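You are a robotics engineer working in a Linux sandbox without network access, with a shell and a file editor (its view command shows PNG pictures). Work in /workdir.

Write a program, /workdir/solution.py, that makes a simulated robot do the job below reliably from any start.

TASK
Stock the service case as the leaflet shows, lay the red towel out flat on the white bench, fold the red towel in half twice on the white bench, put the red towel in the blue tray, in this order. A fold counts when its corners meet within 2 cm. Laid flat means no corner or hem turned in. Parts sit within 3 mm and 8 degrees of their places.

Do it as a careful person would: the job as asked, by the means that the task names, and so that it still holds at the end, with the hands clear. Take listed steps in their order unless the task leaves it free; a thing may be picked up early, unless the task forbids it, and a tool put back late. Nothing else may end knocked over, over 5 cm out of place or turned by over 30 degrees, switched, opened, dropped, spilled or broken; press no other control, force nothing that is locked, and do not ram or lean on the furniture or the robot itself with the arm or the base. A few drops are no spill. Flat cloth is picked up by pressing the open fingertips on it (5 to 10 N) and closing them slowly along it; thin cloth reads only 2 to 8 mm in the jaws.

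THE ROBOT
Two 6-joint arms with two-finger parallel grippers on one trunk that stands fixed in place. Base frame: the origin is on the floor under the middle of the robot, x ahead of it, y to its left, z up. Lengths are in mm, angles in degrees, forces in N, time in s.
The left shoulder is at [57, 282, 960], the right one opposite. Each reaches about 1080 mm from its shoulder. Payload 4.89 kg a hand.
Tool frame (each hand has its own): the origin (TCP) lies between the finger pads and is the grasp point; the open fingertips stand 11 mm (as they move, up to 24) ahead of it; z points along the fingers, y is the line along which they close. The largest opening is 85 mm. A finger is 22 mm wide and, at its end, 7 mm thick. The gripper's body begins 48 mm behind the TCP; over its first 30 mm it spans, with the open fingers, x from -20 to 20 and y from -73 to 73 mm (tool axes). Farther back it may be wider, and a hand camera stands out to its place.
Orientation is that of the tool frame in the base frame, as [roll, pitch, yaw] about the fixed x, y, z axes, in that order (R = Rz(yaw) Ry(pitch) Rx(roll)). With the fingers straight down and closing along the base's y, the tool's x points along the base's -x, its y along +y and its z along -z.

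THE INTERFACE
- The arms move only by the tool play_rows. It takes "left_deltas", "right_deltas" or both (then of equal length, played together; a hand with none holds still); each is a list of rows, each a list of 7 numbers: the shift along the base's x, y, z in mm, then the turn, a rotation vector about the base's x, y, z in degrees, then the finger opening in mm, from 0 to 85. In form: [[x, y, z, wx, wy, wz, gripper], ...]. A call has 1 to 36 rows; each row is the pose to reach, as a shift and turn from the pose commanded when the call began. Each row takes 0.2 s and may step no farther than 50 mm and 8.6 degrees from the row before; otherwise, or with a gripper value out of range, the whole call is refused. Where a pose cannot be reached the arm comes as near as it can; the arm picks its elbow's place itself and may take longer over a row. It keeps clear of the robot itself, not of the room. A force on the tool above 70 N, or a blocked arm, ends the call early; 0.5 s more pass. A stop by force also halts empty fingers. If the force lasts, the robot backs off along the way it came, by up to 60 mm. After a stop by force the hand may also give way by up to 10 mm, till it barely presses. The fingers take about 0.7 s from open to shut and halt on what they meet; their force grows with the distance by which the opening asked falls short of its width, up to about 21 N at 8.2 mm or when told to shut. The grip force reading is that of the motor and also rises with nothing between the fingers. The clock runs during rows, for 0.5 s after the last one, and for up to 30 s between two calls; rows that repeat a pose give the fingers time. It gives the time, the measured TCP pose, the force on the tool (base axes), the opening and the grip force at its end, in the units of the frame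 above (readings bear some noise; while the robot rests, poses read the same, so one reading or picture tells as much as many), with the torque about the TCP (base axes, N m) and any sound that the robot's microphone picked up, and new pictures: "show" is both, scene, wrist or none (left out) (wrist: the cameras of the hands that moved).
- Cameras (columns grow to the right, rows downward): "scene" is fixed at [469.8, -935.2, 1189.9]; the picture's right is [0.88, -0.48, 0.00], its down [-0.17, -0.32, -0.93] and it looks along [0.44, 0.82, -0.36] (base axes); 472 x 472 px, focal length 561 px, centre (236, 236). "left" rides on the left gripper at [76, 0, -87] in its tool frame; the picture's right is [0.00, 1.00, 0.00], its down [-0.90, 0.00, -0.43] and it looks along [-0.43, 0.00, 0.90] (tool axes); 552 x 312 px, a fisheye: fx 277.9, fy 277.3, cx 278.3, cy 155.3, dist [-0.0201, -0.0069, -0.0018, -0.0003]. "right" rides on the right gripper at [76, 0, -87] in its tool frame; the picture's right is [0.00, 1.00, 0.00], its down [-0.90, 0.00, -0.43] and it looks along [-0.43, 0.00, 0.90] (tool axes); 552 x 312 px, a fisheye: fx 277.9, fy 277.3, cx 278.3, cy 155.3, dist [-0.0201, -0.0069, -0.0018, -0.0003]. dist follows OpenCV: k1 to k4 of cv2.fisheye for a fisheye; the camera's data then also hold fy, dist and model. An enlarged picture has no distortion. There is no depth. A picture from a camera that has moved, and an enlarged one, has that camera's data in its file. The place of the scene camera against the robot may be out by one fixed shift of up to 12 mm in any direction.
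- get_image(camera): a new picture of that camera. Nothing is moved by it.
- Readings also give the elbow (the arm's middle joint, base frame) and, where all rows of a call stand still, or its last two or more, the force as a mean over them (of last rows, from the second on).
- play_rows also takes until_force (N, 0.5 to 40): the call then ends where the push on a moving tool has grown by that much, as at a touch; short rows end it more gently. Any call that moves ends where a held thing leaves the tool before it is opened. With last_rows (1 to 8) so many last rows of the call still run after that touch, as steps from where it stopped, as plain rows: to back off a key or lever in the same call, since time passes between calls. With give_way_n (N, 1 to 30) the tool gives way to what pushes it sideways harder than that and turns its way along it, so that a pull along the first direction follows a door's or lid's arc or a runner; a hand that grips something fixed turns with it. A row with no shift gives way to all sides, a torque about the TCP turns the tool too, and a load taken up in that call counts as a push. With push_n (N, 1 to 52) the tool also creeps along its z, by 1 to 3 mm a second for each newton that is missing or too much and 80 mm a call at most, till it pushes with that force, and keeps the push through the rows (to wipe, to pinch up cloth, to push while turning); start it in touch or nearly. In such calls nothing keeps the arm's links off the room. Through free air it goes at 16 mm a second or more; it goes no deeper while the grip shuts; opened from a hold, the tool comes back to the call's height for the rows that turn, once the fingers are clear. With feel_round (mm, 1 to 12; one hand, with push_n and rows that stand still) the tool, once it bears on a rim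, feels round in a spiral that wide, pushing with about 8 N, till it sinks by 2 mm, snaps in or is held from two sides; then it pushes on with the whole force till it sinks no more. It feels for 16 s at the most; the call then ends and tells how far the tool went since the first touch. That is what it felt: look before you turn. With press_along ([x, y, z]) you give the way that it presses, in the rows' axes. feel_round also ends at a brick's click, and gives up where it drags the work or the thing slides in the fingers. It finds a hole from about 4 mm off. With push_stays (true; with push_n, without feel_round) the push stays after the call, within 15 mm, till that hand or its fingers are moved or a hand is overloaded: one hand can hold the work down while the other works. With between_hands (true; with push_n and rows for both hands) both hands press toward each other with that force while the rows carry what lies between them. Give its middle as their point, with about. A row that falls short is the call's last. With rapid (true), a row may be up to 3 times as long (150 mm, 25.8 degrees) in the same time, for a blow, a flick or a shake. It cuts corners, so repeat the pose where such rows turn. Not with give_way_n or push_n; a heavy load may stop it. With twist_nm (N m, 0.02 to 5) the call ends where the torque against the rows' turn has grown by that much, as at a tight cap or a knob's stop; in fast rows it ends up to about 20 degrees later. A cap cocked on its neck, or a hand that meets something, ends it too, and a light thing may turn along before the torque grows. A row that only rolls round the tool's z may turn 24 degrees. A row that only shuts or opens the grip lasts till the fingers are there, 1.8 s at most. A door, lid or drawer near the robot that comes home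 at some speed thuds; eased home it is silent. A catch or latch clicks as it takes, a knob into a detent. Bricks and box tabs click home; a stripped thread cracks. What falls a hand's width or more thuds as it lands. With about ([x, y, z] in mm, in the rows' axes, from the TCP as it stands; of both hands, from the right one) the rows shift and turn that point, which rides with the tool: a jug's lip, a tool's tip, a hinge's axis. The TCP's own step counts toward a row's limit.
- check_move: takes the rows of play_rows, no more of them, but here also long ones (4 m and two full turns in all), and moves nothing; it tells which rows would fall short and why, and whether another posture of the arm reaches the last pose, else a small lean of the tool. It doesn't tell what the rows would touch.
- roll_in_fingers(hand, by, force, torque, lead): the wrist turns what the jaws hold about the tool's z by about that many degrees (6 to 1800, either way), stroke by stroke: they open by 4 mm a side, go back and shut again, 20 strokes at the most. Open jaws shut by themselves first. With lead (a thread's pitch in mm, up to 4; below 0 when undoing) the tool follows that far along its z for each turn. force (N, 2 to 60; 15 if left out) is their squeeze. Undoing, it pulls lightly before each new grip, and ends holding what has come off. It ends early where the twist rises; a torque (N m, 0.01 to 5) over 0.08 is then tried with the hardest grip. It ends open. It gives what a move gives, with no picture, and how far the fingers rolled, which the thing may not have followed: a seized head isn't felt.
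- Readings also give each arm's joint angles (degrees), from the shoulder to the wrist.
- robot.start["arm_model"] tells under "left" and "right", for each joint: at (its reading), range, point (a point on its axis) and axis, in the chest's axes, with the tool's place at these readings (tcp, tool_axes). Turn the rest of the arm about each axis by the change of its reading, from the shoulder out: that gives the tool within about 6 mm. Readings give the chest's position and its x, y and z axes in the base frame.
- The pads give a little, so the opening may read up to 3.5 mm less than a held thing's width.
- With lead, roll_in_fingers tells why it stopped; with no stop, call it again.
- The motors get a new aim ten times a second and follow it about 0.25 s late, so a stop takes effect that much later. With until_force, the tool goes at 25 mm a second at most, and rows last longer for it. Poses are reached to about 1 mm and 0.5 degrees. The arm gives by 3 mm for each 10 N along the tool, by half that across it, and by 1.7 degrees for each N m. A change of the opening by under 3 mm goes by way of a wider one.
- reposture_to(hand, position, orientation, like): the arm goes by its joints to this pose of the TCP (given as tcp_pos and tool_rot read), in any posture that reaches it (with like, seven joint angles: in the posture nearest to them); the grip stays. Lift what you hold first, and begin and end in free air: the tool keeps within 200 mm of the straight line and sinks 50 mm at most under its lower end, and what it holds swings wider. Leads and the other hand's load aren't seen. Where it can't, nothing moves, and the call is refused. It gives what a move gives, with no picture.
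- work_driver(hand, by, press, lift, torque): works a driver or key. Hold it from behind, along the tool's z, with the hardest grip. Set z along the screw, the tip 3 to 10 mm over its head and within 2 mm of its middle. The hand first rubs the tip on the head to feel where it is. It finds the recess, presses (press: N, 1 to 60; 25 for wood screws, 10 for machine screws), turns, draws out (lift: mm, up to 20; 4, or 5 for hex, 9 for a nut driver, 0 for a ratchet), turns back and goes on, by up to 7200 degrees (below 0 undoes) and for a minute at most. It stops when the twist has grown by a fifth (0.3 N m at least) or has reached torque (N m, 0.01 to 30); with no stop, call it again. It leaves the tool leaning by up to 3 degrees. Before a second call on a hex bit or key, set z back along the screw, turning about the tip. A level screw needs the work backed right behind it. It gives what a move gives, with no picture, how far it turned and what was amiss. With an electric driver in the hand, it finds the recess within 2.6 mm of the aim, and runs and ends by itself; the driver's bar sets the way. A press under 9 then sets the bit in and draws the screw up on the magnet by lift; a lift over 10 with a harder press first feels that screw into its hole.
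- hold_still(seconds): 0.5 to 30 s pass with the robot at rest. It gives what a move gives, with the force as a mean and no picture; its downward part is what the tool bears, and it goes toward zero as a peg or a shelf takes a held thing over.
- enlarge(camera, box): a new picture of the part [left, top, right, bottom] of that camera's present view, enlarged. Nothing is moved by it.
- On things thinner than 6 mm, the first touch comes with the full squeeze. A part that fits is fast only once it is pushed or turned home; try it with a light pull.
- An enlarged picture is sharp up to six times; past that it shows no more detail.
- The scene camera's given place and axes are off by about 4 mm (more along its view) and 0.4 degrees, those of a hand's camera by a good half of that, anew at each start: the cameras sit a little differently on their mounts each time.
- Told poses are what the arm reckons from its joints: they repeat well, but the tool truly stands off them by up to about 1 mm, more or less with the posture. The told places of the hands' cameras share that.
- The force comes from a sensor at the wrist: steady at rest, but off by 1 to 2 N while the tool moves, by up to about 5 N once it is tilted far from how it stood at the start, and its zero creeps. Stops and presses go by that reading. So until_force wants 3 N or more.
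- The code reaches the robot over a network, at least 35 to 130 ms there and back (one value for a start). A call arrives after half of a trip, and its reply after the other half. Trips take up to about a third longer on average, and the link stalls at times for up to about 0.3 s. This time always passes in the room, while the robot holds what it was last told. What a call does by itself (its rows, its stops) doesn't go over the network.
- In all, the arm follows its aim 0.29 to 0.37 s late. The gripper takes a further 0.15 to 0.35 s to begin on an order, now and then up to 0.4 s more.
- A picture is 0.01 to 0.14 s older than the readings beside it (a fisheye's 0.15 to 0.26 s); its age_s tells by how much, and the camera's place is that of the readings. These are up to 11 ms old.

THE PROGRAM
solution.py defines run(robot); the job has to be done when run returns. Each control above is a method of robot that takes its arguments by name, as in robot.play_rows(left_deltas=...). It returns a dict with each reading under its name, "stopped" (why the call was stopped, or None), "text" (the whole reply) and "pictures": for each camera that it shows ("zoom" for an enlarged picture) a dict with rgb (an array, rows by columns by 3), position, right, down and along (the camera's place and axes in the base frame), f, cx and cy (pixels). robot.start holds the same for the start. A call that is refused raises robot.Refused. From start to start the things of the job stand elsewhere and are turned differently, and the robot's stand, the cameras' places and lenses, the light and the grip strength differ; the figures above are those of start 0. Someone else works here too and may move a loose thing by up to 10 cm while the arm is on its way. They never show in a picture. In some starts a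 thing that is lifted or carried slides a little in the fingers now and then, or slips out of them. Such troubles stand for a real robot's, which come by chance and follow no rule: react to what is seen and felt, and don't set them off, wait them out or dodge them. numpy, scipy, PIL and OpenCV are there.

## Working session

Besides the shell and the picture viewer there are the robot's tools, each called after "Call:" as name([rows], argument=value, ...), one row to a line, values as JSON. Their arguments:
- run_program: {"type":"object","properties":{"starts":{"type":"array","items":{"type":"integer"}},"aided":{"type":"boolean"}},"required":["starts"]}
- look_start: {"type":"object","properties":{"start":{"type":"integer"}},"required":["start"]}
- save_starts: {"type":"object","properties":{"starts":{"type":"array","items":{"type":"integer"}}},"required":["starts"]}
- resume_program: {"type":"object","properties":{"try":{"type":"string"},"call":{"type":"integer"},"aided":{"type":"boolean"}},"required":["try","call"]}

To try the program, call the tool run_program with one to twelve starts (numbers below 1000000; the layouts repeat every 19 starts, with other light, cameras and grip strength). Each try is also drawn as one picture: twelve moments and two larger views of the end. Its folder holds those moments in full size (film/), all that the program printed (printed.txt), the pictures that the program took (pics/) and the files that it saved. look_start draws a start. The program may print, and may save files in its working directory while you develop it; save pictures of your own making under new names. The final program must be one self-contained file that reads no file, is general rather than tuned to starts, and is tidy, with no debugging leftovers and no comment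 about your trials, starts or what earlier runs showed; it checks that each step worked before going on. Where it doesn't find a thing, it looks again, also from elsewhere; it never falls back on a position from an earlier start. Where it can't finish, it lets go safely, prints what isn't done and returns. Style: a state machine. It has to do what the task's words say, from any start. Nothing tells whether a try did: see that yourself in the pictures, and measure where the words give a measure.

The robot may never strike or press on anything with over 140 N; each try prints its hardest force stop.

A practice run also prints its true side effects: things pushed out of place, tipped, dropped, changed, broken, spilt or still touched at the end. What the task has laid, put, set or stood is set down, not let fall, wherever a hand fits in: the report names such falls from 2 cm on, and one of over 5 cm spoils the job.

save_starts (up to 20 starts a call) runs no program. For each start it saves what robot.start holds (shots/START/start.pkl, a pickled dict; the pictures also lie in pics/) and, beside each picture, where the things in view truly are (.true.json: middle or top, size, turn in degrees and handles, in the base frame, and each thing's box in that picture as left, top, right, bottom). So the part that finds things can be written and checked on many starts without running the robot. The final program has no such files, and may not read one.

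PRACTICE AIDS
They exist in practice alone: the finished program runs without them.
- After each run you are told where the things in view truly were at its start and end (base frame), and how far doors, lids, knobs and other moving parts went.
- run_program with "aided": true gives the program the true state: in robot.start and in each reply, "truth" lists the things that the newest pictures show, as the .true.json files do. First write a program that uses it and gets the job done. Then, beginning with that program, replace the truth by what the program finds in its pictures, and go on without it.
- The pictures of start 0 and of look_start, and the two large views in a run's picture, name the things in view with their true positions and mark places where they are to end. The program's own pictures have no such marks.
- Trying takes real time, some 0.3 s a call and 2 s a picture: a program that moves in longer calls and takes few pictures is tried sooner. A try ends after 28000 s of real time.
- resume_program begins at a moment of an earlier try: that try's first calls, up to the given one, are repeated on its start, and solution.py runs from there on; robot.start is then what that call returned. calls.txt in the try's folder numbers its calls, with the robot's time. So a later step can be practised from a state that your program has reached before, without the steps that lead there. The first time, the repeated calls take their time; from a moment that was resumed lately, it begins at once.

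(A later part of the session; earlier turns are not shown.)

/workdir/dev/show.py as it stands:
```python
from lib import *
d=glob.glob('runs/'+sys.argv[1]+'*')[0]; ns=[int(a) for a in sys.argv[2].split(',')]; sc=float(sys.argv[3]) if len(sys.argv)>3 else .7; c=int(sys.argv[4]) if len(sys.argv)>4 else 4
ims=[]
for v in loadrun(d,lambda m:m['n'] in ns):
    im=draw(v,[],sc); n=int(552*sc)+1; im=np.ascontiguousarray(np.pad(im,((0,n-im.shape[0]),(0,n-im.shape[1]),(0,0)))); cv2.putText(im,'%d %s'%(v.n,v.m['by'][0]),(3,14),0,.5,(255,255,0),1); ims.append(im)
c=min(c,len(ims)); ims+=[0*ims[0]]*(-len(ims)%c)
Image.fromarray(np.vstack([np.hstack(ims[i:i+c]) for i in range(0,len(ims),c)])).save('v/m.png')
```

```bash
cd /workdir && sed -n '/grasp belt/,/seated belt/p' runs/034_start56/log.txt | sed 's/  */ /g' | awk '$3=="peck"{printf "\n%s",$0; next} $3=="down"||$3=="push"{printf " %s %s",$3,$4; next} {printf "\n%s",substr($0,1,120)}' | grep -v found | head -40; grep -n "MOVED" runs/034*/log.txt | cut -c1-150
```

```text
118.7 v55 grasp belt carton right 0 32 9.35 8.82
122.8 v56 sight 0.77 [-1.4 0.8] E[-1.4 2.2 2.1] tilt 0.0/0.0 yaw 0
127.8 v57 sight 0.94 [ 1. -0.3] E[-0.3 1.8 2.1] tilt 0.0/0.0 yaw -0
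129.8 v58 hold 0.85 E[0.1 2. 2.1] tilt 0.3/0.0 yaw 0 H[-2.4 -0.9 22.5]
131.5 v58 STATE seat_part call 104
135.8 v59 hold 0.18 E[-1.6 0.3 2.2] tilt 0.2/0.0 yaw 0 H[-1.3 -0.7 22.6]
135.8 v59 SLID 0.54 E[-1.3 -5.4 13.2] tilt 3.1/0.0 yaw 0
135.8 v60 case 0.92 [ 1.2 -0.6 0.6] 742.69
138.6 v61 hold 0.6 E[-0.6 -4.9 13.7] tilt 0.2/3.0 yaw 0 H[-1.6 0.2 22.8]
138.6 v61 SLID 0.61 E[-0.7 -4.8 13.6] tilt 0.2/3.0 yaw 0
138.6 v62 case 0.91 [-0. -0.3 -0.2] 742.53
138.6 v62 aim belt carton 0.76 0.16 4.88 -0.73
140.1 v62 peck [0.6 0. ] [ 0.4 -0.4] down 27.5 push 27.4
145.1 v62 peck [1.7 0. ] [ 0.9 -0.3] down 26.34 push 26.33
150.2 v62 peck [-0.5 0. ] [ 1.2 -0.1] down 25.7 push 25.83
155.2 v62 peck [1.1 0.9] [-0.6 0.2] down 25.6 push 26.24
160.5 v62 peck [ 1.1 -0.9] [ 1. -0.1] down 25.81 push 25.91
165.6 v62 peck [0. 0.9] [ 0.9 -0. ] down 25.81 push 25.82
170.6 v62 peck [ 0. -0.9] [ 0. -0.2] down 25.59 push 25.59
174.5 v63 hold 0.39 E[-1.4 -4.4 13.1] tilt 0.2/1.0 yaw 0 H[-1.1 -0.6 22.3]
174.5 v63 SLID 0.6 E[-1.3 -3.8 13.1] tilt 3.3/1.0 yaw 0
174.5 v64 case 0.89 [ 0.5 0.3 -0.3] 742.21
174.5 v64 aim belt carton 0.46 0.68 3.76 -1.43
176.0 v64 peck [2.2 0.9] [ 2.3 -0.1] down 26.49 push 26.5
181.1 v64 peck [ 2.2 -0.9] [ 2.3 -0.3] down 26.11 push 26.03
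186.0 v64 peck [2.8 0. ] [ 2.3 -0.5] down 25.81 push 25.91
191.1 v64 peck [-1.1 0.9] [1.6 0.1] down 25.58 push 25.81
196.1 v64 peck [-1.1 -0.9] [-1.3 0.2] down 25.51 push 25.5
201.1 v64 peck [-1.6 0. ] [-1.3 -0. ] down 25.52 push 25.25
206.1 v64 peck [0.6 1.9] [-1.7 0.6] down 23.12 push 21.02 down 10.12 push 10.02
214.9 v65 hold 0.44 E[-0.8 -3.4 12.2] tilt 0.5/1.0 yaw 0 H[-1.2 -0.1 21.2]
214.9 v65 SLID 0.59 E[-0.9 -3.4 13.2] tilt 2.3/1.0 yaw 0
214.9 v66 case 0.91 [0.3 1.2 0. ] 742.21
214.9 v66 aim belt carton 0.09 0.83 3.35 -0.89
216.4 v66 peck [ 0.6 -1.9] [-0.8 -1.2] down 10.13 push 10.13
223.2 v66 peck [1.7 1.9] [1.6 1. ] down 10.48 push 10.38
230.2 v66 peck [ 1.7 -1.9] [ 1.6 -1.2] down 10.27 push 10.27
237.2 v66 peck [-0.5 1.9] [0.5 0.5] down 10.16 push 10.16
244.2 v66 peck [-0.5 -1.9] [-0.1 -1.1] down 10.02 push 10.11
runs/034_start49/log.txt:117:236.4 v91 MOVED small tape roll [753.0, -543.0, 749.0] [795.0, -603.0, 749.0]
```

```bash
cd /workdir && grep mount runs/034_start56/log.txt; python3 dev/show.py 034_start56 56,57,58,60 0.7 4
```

```text
28.9 v36 mount left [-1.   0.3  0.3] [ 2.   0.4 -0.4] 598.37
28.9 v36 mount right [ 1.6 -1.5 -2.1] [-3.4 -0.8  2.6] 600.54
```

View /workdir/v/m.png

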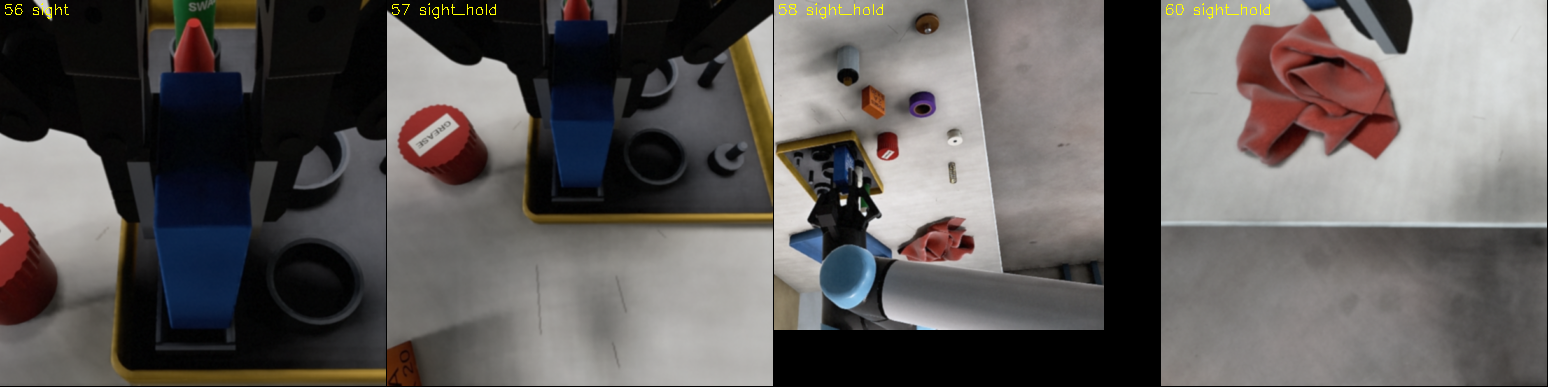

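```bash
cd /workdir && ls && wc -l src/*.py dev/* && cat dev/mk.sh dev/res.sh dev/tl.sh && cat dev/hook.py
```

```text
dev
pics
runs
shots
solution.py
src
start0
v
    82 src/10_geometry.py
   230 src/20_robot.py
   218 src/30_shapes.py
   226 src/40_vision.py
   130 src/50_finding.py
   132 src/55_scene.py
   246 src/60_stocking.py
    88 src/70_outline.py
   100 src/80_towel.py
   130 src/82_spreading.py
   136 src/84_folding.py
    70 src/86_tray.py
   155 src/90_job.py
  1943 dev/_all.py
    66 dev/aided1.py
    33 dev/base.py
    45 dev/cloth0.py
    33 dev/collect.py
    25 dev/e1.py
     8 dev/e2.py
    41 dev/e3.py
    11 dev/e4.py
    19 dev/e5.py
    47 dev/e6.py
    43 dev/e6lib.py
    19 dev/e7.py
     7 dev/e8.py
    24 dev/f1.py
    95 dev/hook.py
    15 dev/layouts.py
    45 dev/lib.py
    73 dev/meas_case.py
    14 dev/meas_parts.py
     2 dev/mk.sh
    15 dev/mont.py
     5 dev/res.sh
     9 dev/resume.py
     7 dev/show.py
    10 dev/slides.py
     6 dev/t1.py
     9 dev/t10.py
     5 dev/t11.py
    23 dev/t2.py
    11 dev/t3.py
    30 dev/t4.py
    32 dev/t5.py
    10 dev/t6.py
     5 dev/t7.py
     7 dev/t8.py
     6 dev/t9.py
     3 dev/tl.sh
    13 dev/zs.py
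  4757 total
#!/bin/sh
cd /workdir; cat src/*.py dev/hook.py "$@" > solution.py; python3 -c "import ast;ast.parse(open('solution.py').read())"
#!/bin/sh
# res.sh run call [state]
cd /workdir; echo "
def run(robot):
    job,state=resume_job(robot,'$1',$2,'$3' or None); job.run(state)" > /tmp/res.py; dev/mk.sh /tmp/res.py
#!/bin/sh
# towel log: run [first line count]
sed -n '/STATE make_room/,$p' /workdir/runs/$1*/log.txt | awk '$3=="pull"{p=$4":"$5; next} $3=="stretched"{print $0,p; next} {print}' | sed 's/array//g; s/[()'"'"']//g; s/  */ /g; s/\[ /[/g' | grep -v "near hem" | cut -c1-${4:-150} | tail -n +${2:-1} | head -${3:-30}

# ---- development only: log every view
import pickle as _pk, json as _js
_LOG=open('views.jsonl','w'); _TAG=['']; _N=[0]
_look=Rig.look
def _logged(self,hand,box):
    v=_look(self,hand,box)
    import sys as _s
    f=_s._getframe(1); names=[]
    while f and len(names)<4:
        if not f.f_code.co_name.startswith(('<','look_at')): names.append(f.f_code.co_name)
        f=f.f_back
    v.n=_N[0]
    _LOG.write(_js.dumps(dict(n=_N[0],tag=_TAG[0],by=names,hand=hand,t=self.reading['time'],tool=v.tool.tolist(),gap=v.gap,err=self.mount_error[hand].tolist(),bal=list(self.balance[hand])))+'\n'); _LOG.flush(); _N[0]+=1
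    return v
Rig.look=_logged

_play=Rig.play
def _checked(self,tracks,**o):
    r=_play(self,tracks,**o)
    if not o and (r or any(length((self.pose(h)-t[-1][0])[:3,3])>8 for h,t in tracks.items())):
        print('SHORT',self.reading['time'],[l for l in self.reading['text'].split('\n') if len(l.split(':')[0])>20 and 'joints allow' not in l],r)
    return r
Rig.play=_checked

_RIG=[None]; _DBG=open('log.txt','w')
np.set_printoptions(precision=1,suppress=True,linewidth=200,legacy='1.25')
_init0=Rig.__init__
def _init1(self,robot): _init0(self,robot); _RIG[0]=self
Rig.__init__=_init1
def log(*a):
    print(_RIG[0].reading['time'] if _RIG[0] else 0,'v%d'%_N[0],*[round(float(x),2) if isinstance(x,(float,np.floating)) else x for x in a],file=_DBG,flush=True)
def snap(tag,box=(0,120,320,440)):
    r=_RIG[0].robot.enlarge(camera='scene',box=list(box))
    t=[t for t in r.get('truth',[]) if t['name']=='red towel']
    log(tag,t and (str(np.int_(t[0]['own_corners']).tolist()).replace(' ',''),t[0]['lies_open']),[_RIG[0].gap(h) for h in HANDS])

_T={}
class _Spy:
    def __init__(s,r): s._r=r; s.note(r.start)
    def note(s,rep):
        if isinstance(rep,dict):
            for t in rep.get('truth') or []: _T[t['name']]=t
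        return rep
    def __getattr__(s,n):
        f=getattr(s._r,n)
        return f if n in('start','Refused') else (lambda **k: s.note(f(**k)))
_init2=Rig.__init__
def _init3(self,robot): _init2(self,robot); self.robot=_Spy(robot)
Rig.__init__=_init3
def true_error(part,pose):
    t=_T.get(part.name)
    if not t: return ''
    return 'E%s tilt %.1f/%.1f yaw %.0f'%(placed(pose,(0,0,part.shape.height/2))-t['centre'],angle_between(pose[:3,2],UP),t.get('tilt',0),wrapped(bearing(pose[:3,0])-t['yaw'],180)*(part.period>0))
def report(): pass
def true_hold(part,tool):
    t=_T.get(part.name)
    return 'H%s'%placed(inverse(tool),t['centre']) if t else ''
def true_aim(part,pose,case,facing):
    t,c=_T.get(part.name),_T.get('service case')
    if not t or not c: return ''
    yaw=bearing(case[:3,0]); yaw+=wrapped(c['yaw']-yaw,90)
    seat=placed(shift(*c['centre'])@turn(z=yaw),part.seat)-placed(case,part.seat)
    mid=t['centre']-placed(pose,(0,0,part.shape.height/2))
    return '%.2f %.2f %.2f %.2f'%(*placed(inverse(facing),seat)[:2],*placed(inverse(facing),mid)[:2])
_C=[0]; _STATES={}
_sg=_Spy.__getattr__
def _counted(s,n):
    if n not in('start','Refused'): _C[0]+=1
    return _sg(s,n)
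_Spy.__getattr__=_counted
_note=_Spy.note
def _moved(s,rep):
    if isinstance(rep,dict) and _RIG[0] and min(_RIG[0].grip.values())>0:
        for t in rep.get('truth') or []:
            o=_T.get(t['name'])
            if o and 'centre' in t and 'centre' in o and abs(t['centre'][2]-o['centre'][2])<3 and length(np.subtract(t['centre'],o['centre']))>20 and 'towel' not in t['name']: log('MOVED',t['name'],o['centre'],t['centre'])
    return _note(s,rep)
_Spy.note=_moved
def note_state(job,state):
    log('STATE',state.__name__,'call',_C[0]); sc=job.scene
    _STATES[_C[0]]=_pk.dumps(dict(state=state.__name__,scene={k:getattr(sc,k) for k in 'bench case tray edge towel lane'.split()},parts=[(p.pose,p.seated) for p in (*sc.parts,sc.stand)],
        rig={k:getattr(job.rig,k) for k in 'mount mount_error balance grip'.split()},start={k:v for k,v in job.rig.robot.start.items() if k!='pictures'} if not _START else _START,
        lens={h:{k:(v if k!='rgb' else v.shape) for k,v in job.rig.lens[h].items()} for h in HANDS},home=job.tray.home,open_side=getattr(job.folder,'open_side',1),outline=job.outline and job.outline.__dict__))
    _pk.dump(_STATES,open('states.pkl','wb'))
_START={}
def resume_job(robot,run,call,state=None):
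    import glob
    S=_pk.loads(_pk.load(open(glob.glob('/workdir/runs/'+run+'*/states.pkl')[0],'rb'))[call]); now=dict(robot.start); _START.update(S['start']); _C[0]=call
    robot.start.update(S['start']); robot.start['pictures']={h:dict(l,rgb=np.full(l['rgb'],128,np.uint8)) for h,l in S['lens'].items()}
    job=Job(robot); job.rig.__dict__.update(S['rig']); job.rig.reading=now; sc=job.scene; sc.__dict__.update(S['scene']); job.tray.home=S['home']
    for p,(a,b) in zip((*sc.parts,sc.stand),S['parts']): p.pose,p.seated=a,b
    if sc.lane is not None: job.spreader,job.folder=Spreader(job.rig,sc),Folder(job.rig,sc); job.folder.open_side=S['open_side']
    if S['outline']: job.outline=Outline.__new__(Outline); job.outline.__dict__.update(S['outline'])
    return job,getattr(job,state or S['state'])
```

```bash
cd /workdir && cat src/10_geometry.py src/20_robot.py
```

```text
"""Stocks the service case, lays the red towel flat, folds it twice and puts it in the blue tray.

Lengths are in mm, angles in degrees, forces in N. A pose is a 4 x 4 matrix in the base frame.
"""
import itertools
from collections import Counter
from dataclasses import dataclass

import cv2
import numpy as np
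from scipy import ndimage
from scipy.spatial.transform import Rotation

HANDS = ("left", "right")
UP = np.array([0.0, 0.0, 1.0])


# ---------------------------------------------------------------- geometry

def shift(x=0.0, y=0.0, z=0.0):
    pose = np.eye(4)
    pose[:3, 3] = x, y, z
    return pose


def turn(x=0.0, y=0.0, z=0.0):
    """The pose that turns by this rotation vector."""
    pose = np.eye(4)
    pose[:3, :3] = cv2.Rodrigues(np.radians([x, y, z]))[0]
    return pose


def turn_about(point, vector):
    return shift(*point) @ turn(*vector) @ shift(*-np.asarray(point))


def inverse(pose):
    return np.linalg.inv(pose)


def placed(pose, points):
    return np.asarray(points) @ pose[:3, :3].T + pose[:3, 3]


def rotation_vector(pose):
    return Rotation.from_matrix(pose[:3, :3]).as_rotvec(degrees=True)


def length(vectors):
    return np.linalg.norm(vectors, axis=-1)


def unit(vectors):
    return vectors / np.maximum(length(vectors), 1e-9)[..., None]


def wrapped(angle, period=360.0):
    return (angle + period / 2) % period - period / 2


def bearing(vector):
    return float(np.degrees(np.arctan2(vector[1], vector[0])))


def heading(angle):
    return np.array([np.cos(np.radians(angle)), np.sin(np.radians(angle))])


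def angle_between(a, b):
    return np.degrees(np.arccos(np.clip((unit(a) * unit(b)).sum(-1), -1, 1)))


def swing(a, b):
    """The shortest turn that takes direction a to direction b."""
    return turn(*(unit(np.cross(a, b)) * angle_between(a, b)))


def tool_pose(position, yaw=0.0, lean=0.0):
    """Fingers down, the camera facing along yaw, the fingertips swung that way by lean."""
    return shift(*position) @ turn(z=yaw) @ turn(y=180.0 - lean)


# ---------------------------------------------------------------- the robot

WIDE_OPEN = 85.0
PAD_HALF_WIDTH = 11.0
KNUCKLE_RADIUS = 75.0
HAND_SPINE = ((0, 0, -70), (35, 0, -100), (0, 0, -170))
SIDE = {"left": 1, "right": -1}


class Trouble(Exception):
    """A step did not go as planned."""


def other_hand(hand):
    return HANDS[hand == "left"]


def fingertip(gap):
    """How far the fingertips stand ahead of the TCP at this opening."""
    return np.sqrt(57.0 ** 2 - (gap / 2 - 5.5) ** 2) - 33.0


def hand_boxes(gap):
    """The hand as boxes in its tool frame: rows of low corner and high corner."""
    tip, inner = fingertip(gap), gap / 2
    finger = [((-11, inner, tip - 40), (11, inner + 7.5, tip)),
              ((-8, inner, tip - 42), (8, inner + 14, tip - 6)),
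              ((-15, inner, tip - 62), (15, inner + 33, tip - 40)),
              ((-20, inner + 5, -100), (20, max(inner + 33, 60), tip - 62))]
    mirrored = [((a[0], -b[1], a[2]), (b[0], -a[1], b[2])) for a, b in finger]
    body = [((-20, -68, -100), (20, 68, -48)), ((-39, -39, -300), (39, 39, -98)),
            ((-56, -18, -119), (-29, 18, -81)), ((30, -15, -125), (99, 15, -82))]
    return np.array(finger + mirrored + body, float)


def hand_distance(boxes, points):
    """Distance from points in the tool frame to the nearest box; below 0 inside."""
    beyond = np.maximum(boxes[:, None, 0] - points, points - boxes[:, None, 1])
    return (length(np.maximum(beyond, 0)) + np.minimum(beyond.max(-1), 0)).min(0)


class Arm:
    """What one arm can reach in the posture that it starts in."""

    def __init__(self, model, chest):
        points, axes = np.array(model["point"]) + chest, unit(np.array(model["axis"]))
        across = axes[1]
        flat = points - np.outer(points @ across, across)
        self.base, self.bench_edge = points[0], 590.0
        self.offset = (points[5] - points[0]) @ across
        self.upper, self.fore = length(flat[3] - flat[1]), length(flat[4] - flat[3])
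        self.wrist = abs((points[6] - points[5]) @ axes[5])
        self.hand = abs((np.array(model["tcp"]) + chest - points[5]) @ axes[6])
        self.bend_limit, self.roll_limit = model["range"][4][1], model["range"][6][1]

    def azimuth(self, pose):
        centre = pose[:3, 3] - self.hand * pose[:3, 2] - self.base
        return bearing(centre) - np.degrees(np.arcsin(self.offset / max(length(centre[:2]), 200.0)))

    def knuckles(self, pose):
        """The middles of the three wrist joints, from the forearm's end outward."""
        across = np.append(heading(self.azimuth(pose) + 90), 0)
        last = pose[:3, 3] - self.hand * pose[:3, 2]
        middle = last - self.wrist * unit(np.cross(pose[:3, 2], across))
        return np.array([middle - self.offset * across, middle, last])

    def slack(self, pose):
        """Room to spare at this tool pose; below 0 where the arm cannot take it or would meet the bench."""
        knuckles = self.knuckles(pose)
        outward = np.append(heading(self.azimuth(pose)), 0)
        end, link = knuckles[0] - self.base, knuckles[2] - knuckles[1]
        span = length(end)
        opening = np.arccos(np.clip((span ** 2 + self.fore ** 2 - self.upper ** 2) / (2 * span * self.fore), -1, 1))
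        bend = np.degrees(np.arctan2(end @ outward, end[2]) + opening + np.arctan2(link[2], link @ outward))
        roll = angle_between(pose[:3, 0], -link)
        sideways = abs(90 - angle_between(pose[:3, 2], np.cross(UP, outward)))
        over_bench = np.hypot(np.maximum(self.bench_edge - knuckles[:, 0], 0), np.maximum(knuckles[:, 2] - BENCH_HEIGHT, 0))
        return min(self.upper + self.fore - 8 - span, span - 260, 3 * (self.bend_limit - 4 - bend),
                   3 * (self.roll_limit - 6 - roll), 3 * (68 - sideways), over_bench.min() - KNUCKLE_RADIUS)

    def reaching(self, tips, gap=0.0, level=False):
        """The tool pose for this pose of the fingertips, leant outward as far as the reach needs; else None.

        With level, it leans only about the line along which the fingers close.
        """
        axis = np.append(heading(self.azimuth(tips) + 90), 0)
        if level:
            axis = tips[:3, 1] * np.sign(tips[:3, 1] @ axis)
        for lean in range(0, 38 if level else 52, 2):
            pose = turn_about(tips[:3, 3], -lean * axis) @ tips @ shift(z=-fingertip(gap))
            if self.slack(pose) > 3:
                return pose
        return None

    def path(self, start, end):
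        """A straight path as a function of 0..1 that rolls the wrist the way its range allows."""
        def split(pose):
            lean = swing(-UP, pose[:3, 2])
            middle = self.azimuth(pose)
            yaw = middle + wrapped(bearing(-(inverse(lean) @ pose)[:3, 0]) - middle)
            return np.r_[pose[:3, 3], rotation_vector(lean), yaw]

        def at(share):
            v = first + share * (last - first)
            return shift(*v[:3]) @ turn(*v[3:6]) @ tool_pose((0, 0, 0), v[6])

        first, last = split(start), split(end)
        change = last - first
        return at, length(change[:3]), length(change[3:6]) + abs(change[6])


class Rig:
    """The robot's controls, in terms of poses."""

    def __init__(self, robot):
        self.robot = robot
        self.reading = robot.start
        chest = np.array(robot.start["chest position"])
        self.arm = {hand: Arm(robot.start["arm_model"][hand], chest) for hand in HANDS}
        self.grip = {hand: min(self.gap(hand), WIDE_OPEN) for hand in HANDS}
        self.lens = robot.start["pictures"]
        self.mount = {hand: inverse(self.pose(hand)) @ camera_pose(self.lens[hand]) for hand in HANDS}
        self.mount_error = {hand: np.eye(4) for hand in HANDS}
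        self.balance = {hand: white_balance(self.lens[hand]["rgb"]) for hand in HANDS}

    def pose(self, hand):
        pose = shift(*self.reading[hand + "_tcp_pos"])
        pose[:3, :3] = Rotation.from_euler("xyz", self.reading[hand + "_tool_rot"], degrees=True).as_matrix()
        return pose

    def gap(self, hand):
        return self.reading[hand + "_finger_gap"]

    def force(self, hand):
        return np.array(self.reading[hand + "_force"])

    def arms_apart(self, poses):
        """Whether the wrists and hands keep clear of each other at these two tool poses."""
        left, right = (np.vstack([self.arm[hand].knuckles(poses[hand]), placed(poses[hand], HAND_SPINE)]) for hand in HANDS)
        return length(left[:, None] - right).min() > 135

    def play(self, tracks, **options):
        """Plays, for each hand, a list of (pose, opening). Returns why it stopped early, or None."""
        count = len(next(iter(tracks.values())))
        origin = {hand: self.pose(hand) for hand in tracks}
        done = 0
        while done < count:
            rows = {hand: [] for hand in tracks}
            for index in range(done, min(done + 36, count)):
                for hand, track in tracks.items():
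                    pose, self.grip[hand] = track[index]
                    rows[hand].append([float(v) for v in (
                        *(pose[:3, 3] - origin[hand][:3, 3]),
                        *rotation_vector(pose @ inverse(origin[hand])), self.grip[hand])])
                done = index + 1
                if any(length(np.array(r[-1][3:6])) > 120 for r in rows.values()):
                    break
            self.reading = self.robot.play_rows(**{hand + "_deltas": r for hand, r in rows.items()}, **options)
            if self.reading["stopped"]:
                return self.reading["stopped"]
            origin = {hand: track[done - 1][0] for hand, track in tracks.items()}
        return None

    def move(self, goals, speed=220.0, grip=None, rest=0, **options):
        """Moves hands together along straight lines through their goal poses."""
        goals = {hand: [self.pose(hand), *np.reshape(poses, (-1, 4, 4))] for hand, poses in goals.items()}
        tracks = {hand: [] for hand in goals}
        for leg in range(1, len(next(iter(goals.values())))):
            paths = {hand: self.arm[hand].path(*poses[leg - 1:leg + 1]) for hand, poses in goals.items()}
            count = max(int(np.ceil(max(way / (0.2 * speed), angle / 7.5, 1))) for _, way, angle in paths.values())
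            for hand, (at, _, _) in paths.items():
                opening = self.grip[hand] if grip is None else grip
                tracks[hand] += [(at(row / count), opening) for row in range(1, count + 1)]
        return self.play({hand: track + track[-1:] * rest for hand, track in tracks.items()}, **options)

    def go(self, goals, speed=220.0, grip=None, rest=0):
        """A move through free air, which has to arrive."""
        stopped = self.move(goals, speed, grip, rest)
        for hand, poses in goals.items():
            if stopped or length((self.pose(hand) - np.reshape(poses, (-1, 4, 4))[-1])[:3, 3]) > 8:
                raise Trouble(stopped or f"the {hand} hand did not get where it was sent")

    def raised(self, hand, pose, height):
        """The pose lifted to at least this height, drawn toward the shoulder as far as the reach needs."""
        arm, pose = self.arm[hand], shift(z=max(height - pose[2, 3], 0)) @ pose
        inward = unit(arm.base[:2] - pose[:2, 3])
        nearer = (shift(*(inward * way)) @ pose for way in range(0, 300, 4))
        return next((near for near in nearer if arm.slack(near) > 2), pose)

    def travel(self, goals, height, grip=None, speed=220.0):
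        """Rises to a height, crosses over and comes down to the goals."""
        self.go({hand: [self.raised(hand, self.pose(hand), height), self.raised(hand, goal, height), goal]
                 for hand, goal in goals.items()}, speed, grip, rest=1)

    def park(self, hand):
        goal = tool_pose((520, SIDE[hand] * 470, 1050))
        if length((self.pose(hand) - goal)[:3, 3]) > 20:
            self.travel({hand: goal}, BENCH_HEIGHT + 170)

    def settle(self, hand, goal):
        """Takes out what is left between the hand and its goal in free air."""
        for _ in range(3):
            error = inverse(goal) @ self.pose(hand)
            if length(error[:3, 3]) < 0.3 and length(rotation_vector(error)) < 0.3:
                break
            self.move({hand: goal}, speed=60, rest=1)

    def set_grip(self, hands, opening, steps=1):
        self.play({hand: [(self.pose(hand), gap) for gap in
                          [*np.linspace(np.clip(self.gap(hand), 0, WIDE_OPEN), opening, steps + 1)[1:], opening, opening]]
                   for hand in hands})

    def look(self, hand, box):
        """An enlarged picture of a part of the hand camera's view."""
        picture = self.robot.enlarge(camera=hand, box=[int(v) for v in box])["pictures"]["zoom"]
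        return View(picture, hand, self.pose(hand), self.gap(hand), self.mount_error[hand], self.balance[hand])

    def look_at(self, hand, points, margin=15.0):
        """An enlarged picture that holds these points with a margin round them."""
        lens = self.lens[hand]
        seen = placed(inverse(self.pose(hand) @ self.mount[hand]), np.reshape(points, (-1, 3)))
        angle = np.radians(angle_between(seen, UP))
        angle = angle * np.polyval([*lens["dist"][::-1], 1], angle ** 2)
        pixels = unit(seen[:, :2]) * angle[:, None] * lens["f"] + (lens["cx"], lens["cy"])
        size = np.array(lens["rgb"].shape[1::-1])
        middle = np.clip((pixels.max(0) + pixels.min(0)) / 2, 30, size - 30)
        half = np.maximum(np.ptp(pixels, axis=0) / 2 + margin * lens["f"] / length(seen).mean(), 46)
        return self.look(hand, [*np.maximum(middle - half, 0), *np.minimum(middle + half, size)])
```

```bash
cd /workdir && cat src/70_outline.py src/80_towel.py
```

```text
# ---------------------------------------------------------------- seeing the towel

TOWEL_SIDES = np.array([297.0, 350.0])


@dataclass
class Tip:
    """A place where the towel's outline juts out."""
    point: np.ndarray
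    inward: float    # bearing from there into the cloth
    blunt: float     # how much is missing to a sharp point
    quality: float   # 1 for a true corner that lies flat, toward 0 for anything else


class Outline:
    """The patch that the towel covers on the bench, from what two cameras show of it."""

    def __init__(self, plan, covers):
        covers = [cv2.morphologyEx(np.uint8(cover), cv2.MORPH_CLOSE, disc(3)) for cover in covers]
        both, either = np.min(covers, 0), np.max(covers, 0)
        points = max(plan.patches(both, 0), key=lambda patch: cv2.contourArea(np.float32(patch)))[::-1]
        points = ndimage.gaussian_filter1d(points, 1.2, axis=0, mode="wrap")
        way = np.r_[0, np.cumsum(length(np.diff(points, axis=0)))]
        self.points = np.stack([np.interp(np.arange(way[-1]), way, column) for column in points.T], 1)
        self.area = cv2.contourArea(np.float32(self.points))
        self.middle = self.points.mean(0)
        cells = np.round(plan.to_cells(self.points)).astype(int)
        self.parallax = cv2.distanceTransform(either, cv2.DIST_L2, 3)[cells[:, 1], cells[:, 0]] * plan.cell
        self.yaw = wrapped(cv2.minAreaRect(np.float32(self.points))[2], 90)
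        # Counterclockwise: near right, far right, far left, near left.
        self.corner_indices = [int((self.points @ heading(self.yaw + a)).argmax()) for a in (-135, -45, 45, 135)]
        self.corners = self.points[self.corner_indices]
        self.sides = length(np.roll(self.corners, -1, 0) - self.corners)

    def tip(self, index, span=(8, 38)):
        """Judges the outline round one of its points by the straight lines that run toward it."""
        middles, directions, crooked = [], [], 0.0
        for sense in (1, -1):
            run = self.points.take(index + sense * np.arange(*span), 0, mode="wrap")
            _, spread, axes = np.linalg.svd(run - run.mean(0), full_matrices=False)
            middles.append(run.mean(0))
            directions.append(axes[0] * np.sign(axes[0] @ (run[-1] - run[0])))
            crooked += spread[1] / np.sqrt(len(run))
        angle = (bearing(directions[1]) - bearing(directions[0])) % 360
        along = np.linalg.lstsq(np.stack([directions[0], -directions[1]], 1), middles[1] - middles[0], rcond=None)[0]
        blunt = length(self.points - (middles[0] + along[0] * directions[0])).min()
        lifted = self.parallax.take(index + np.arange(-20, 21), mode="wrap").mean()
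        faults = np.array([(angle - 90) / 18, blunt / 5, crooked / 2, lifted / 7])
        return Tip(self.points[index], bearing(directions[0]) + angle / 2, blunt, 1 / (1 + faults @ faults))

    def tips(self):
        ahead, behind = (np.roll(self.points, -step, 0) - self.points for step in (18, -18))
        angle = np.degrees(np.arctan2(behind[:, 1], behind[:, 0]) - np.arctan2(ahead[:, 1], ahead[:, 0])) % 360
        sharpest = (angle == ndimage.minimum_filter1d(angle, 51, mode="wrap")) & (angle < 145)
        return [self.tip(index) for index in np.flatnonzero(sharpest)]

    def hem(self, side):
        """The outline from one corner to the next."""
        first, last = self.corner_indices[side], self.corner_indices[(side + 1) % 4]
        return self.points.take(np.arange(first, first + (last - first) % len(self.points) + 1), 0, mode="wrap")

    def dent(self, side):
        """How far a hem falls short of the straight line between its corners."""
        hem = self.hem(side)
        return ((hem - hem[0]) @ heading(bearing(hem[-1] - hem[0]) + 90)).max()

    def offers_near_hem(self):
        """Whether the towel lies mostly open with one whole hem toward the robot."""
        ends = [self.tip(self.corner_indices[corner], (22, 70)) for corner in (0, 3)]
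        log("near hem", self.area / 1000, self.sides[3], [round(e.blunt) for e in ends], self.dent(3))
        return (self.area > 0.85 * TOWEL_SIDES.prod() and np.abs(TOWEL_SIDES - 8 - self.sides[3]).min() < 18
                and max(end.blunt for end in ends) < 11 and self.dent(3) < 12)

    def flaw(self, sides, bluntest):
        """What keeps the outline from being a rectangle with these sides; None if nothing does."""
        opposite = self.sides.reshape(2, 2)
        sides = np.sort(sides)[np.argsort(opposite.mean(0))]
        diagonals = length(self.corners[:2] - self.corners[2:])
        log("outline", self.area / 1000, self.sides, np.array([self.tip(i, (22, 70)).blunt for i in self.corner_indices]), np.array([self.dent(side) for side in range(4)]), np.ptp(diagonals), self.corners.ravel())
        if np.abs(opposite - sides).max() > 24 or np.ptp(diagonals) > 30:
            return "it has not the size and shape that it should have"
        if max(self.tip(index, (22, 70)).blunt for index in self.corner_indices) > bluntest:
            return "a corner is turned in"
        if max(self.dent(side) for side in range(4)) > 16:
            return "a hem is turned in"
        return None


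# ---------------------------------------------------------------- handling the towel

class TowelHands:
    """Moves that spreading and folding have in common."""

    def __init__(self, rig, scene):
        self.rig, self.scene = rig, scene
        self.edge, self.level = scene.edge, scene.bench[2, 3]
        self.holds = {}    # for each hand that holds the towel, the pose of its fingertips in the frame of the held hem

    def look(self):
        """Looks at the towel with the free hands raised. Returns its outline."""
        rig, hands = self.rig, [hand for hand in HANDS if hand not in self.holds]
        for _ in range(3):
            middle = np.array([self.edge + 185, self.scene.towel[1], self.level + 2])
            rig.travel({hand: tool_pose((self.edge + 5, SIDE[hand] * max(SIDE[hand] * middle[1] + 190, -30),
                                         self.level + 450), 0, 12) for hand in hands}, self.level + 150, 8.0)
            plan = Plan(middle, np.array([250, 300]), middle[2], 1.0)
            covers = []
            for hand in hands:
                view = rig.look_at(hand, middle + grid(1, 1) * (215, 265, 0), 0)
                red, shown = plan.lay(view, view.mask("red"))
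                covers.append(np.where(shown, red, np.nan))
            covers = np.nan_to_num(np.where(np.isnan(covers), covers[::-1], covers)) > 0.5
            if not plan.patches(np.uint8(covers.all(0)), 6000):
                break
            outline = Outline(plan, covers)
            self.scene.towel = outline.middle
            if np.abs(outline.points[:, 1] - middle[1]).max() < 270:
                return outline
        raise Trouble("the towel is not where it was")

    def pressing_pose(self, hand, point, yaw, gap, height=2.0, tilt=np.eye(4)):
        """The tool pose with both fingertips just over the bench round a point; None if out of reach."""
        pose = self.rig.arm[hand].reaching(shift(*point, self.level) @ tilt @ tool_pose((0, 0, 0), yaw), gap, True)
        if pose is None:
            return None
        tips = [(x, y, fingertip(gap)) for x in (-PAD_HALF_WIDTH, PAD_HALF_WIDTH) for y in (-gap / 2 - 7, gap / 2 + 7)]
        return shift(z=self.level + height - placed(pose, tips)[:, 2].min()) @ pose

    def come_down(self, poses, gap):
        for hand in set(HANDS) - set(poses) - set(self.holds):
            self.rig.park(hand)
        self.rig.travel({hand: shift(z=32) @ pose for hand, pose in poses.items()}, self.level + 130, gap)
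        self.rig.move(poses, speed=25, until_force=8)

    def slide(self, spots, yaw, pivot, goal, angle=0.0, gap=WIDE_OPEN):
        """Presses on the cloth at spots and slides it so that the pivot comes to the goal, turned by the angle."""
        steps = int((length(goal - pivot) + 2.5 * abs(angle)) / 7) + 5
        tracks = {hand: [] for hand in spots}
        for share, (hand, spot) in itertools.product(np.linspace(0, 1, steps), spots.items()):
            point = pivot + share * (goal - pivot) + turn(z=share * angle)[:2, :2] @ (spot - pivot)
            facing = yaw + share * angle
            # The nearer hand leans back, out of the other arm's way.
            lean = np.clip(pivot[0] + share * (goal - pivot)[0] - point[0], 0, abs(angle)) / 4
            tilt = turn(*(-lean * heading(facing + 90)))
            tracks[hand].append((self.pressing_pose(hand, point, facing, gap, 5.0, tilt), gap))
            if tracks[hand][-1][0] is None:
                raise Trouble("the towel is out of reach")
        self.come_down({hand: track[0][0] for hand, track in tracks.items()}, gap)
        for first in range(0, steps, 28):
            self.rig.play({hand: [(shift(z=self.rig.pose(hand)[2, 3] - track[first][0][2, 3]) @ pose, gap)
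                                  for pose, _ in track[:1] * 6 * (first == 0) + (track + track[-1:])[first:first + 29]]
                           for hand, track in tracks.items()}, push_n=4)
        self.rig.go({hand: shift(z=40) @ self.rig.pose(hand) for hand in spots}, speed=100)

    def check_held(self):
        if any(self.rig.gap(hand) < 0.5 for hand in self.holds):
            raise Trouble("the towel is not in the fingers")

    def tool_poses(self, way):
        """Each hand's tool poses for stations of the held hem: x, y, height over the bench, pitch, yaw."""
        goals = {hand: [self.rig.arm[hand].reaching(shift(x, y, self.level + z) @ turn(z=yaw) @ turn(y=pitch) @ hold)
                        for x, y, z, pitch, yaw in way] for hand, hold in self.holds.items()}
        if any(pose is None for poses in goals.values() for pose in poses):
            raise Trouble("the towel cannot be taken that far")
        return goals

    def carry(self, way, speed=90.0, rest=0):
        self.rig.go(self.tool_poses(way), speed, rest=rest)
        self.check_held()

    def let_go(self, hands):
        self.rig.set_grip(hands, 30.0, steps=2)
        self.rig.go({hand: shift(z=50) @ self.rig.pose(hand) for hand in hands}, speed=80)
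        self.holds = {hand: hold for hand, hold in self.holds.items() if hand not in hands}

    def set_down(self):
        """Lays down whatever of the towel still hangs from a hand, drawing it out toward that hand's side."""
        rig, lane = self.rig, self.scene.lane
        hands = sorted(self.holds, key=rig.gap)
        for hand in hands:
            if hand == hands[-1] and rig.gap(hand) > 0.5 and rig.pose(hand)[2, 3] > self.level + 80:
                self.holds = {hand: tool_pose((0, 0, 0))}
                self.carry([(self.edge + 150, lane - SIDE[hand] * 60, 400, 0, 0), (self.edge + 130, lane + SIDE[hand] * 170, 12, 0, 0)])
                self.scene.towel = np.array([self.edge + 150, lane])
            self.let_go([hand])
            rig.park(hand)
```

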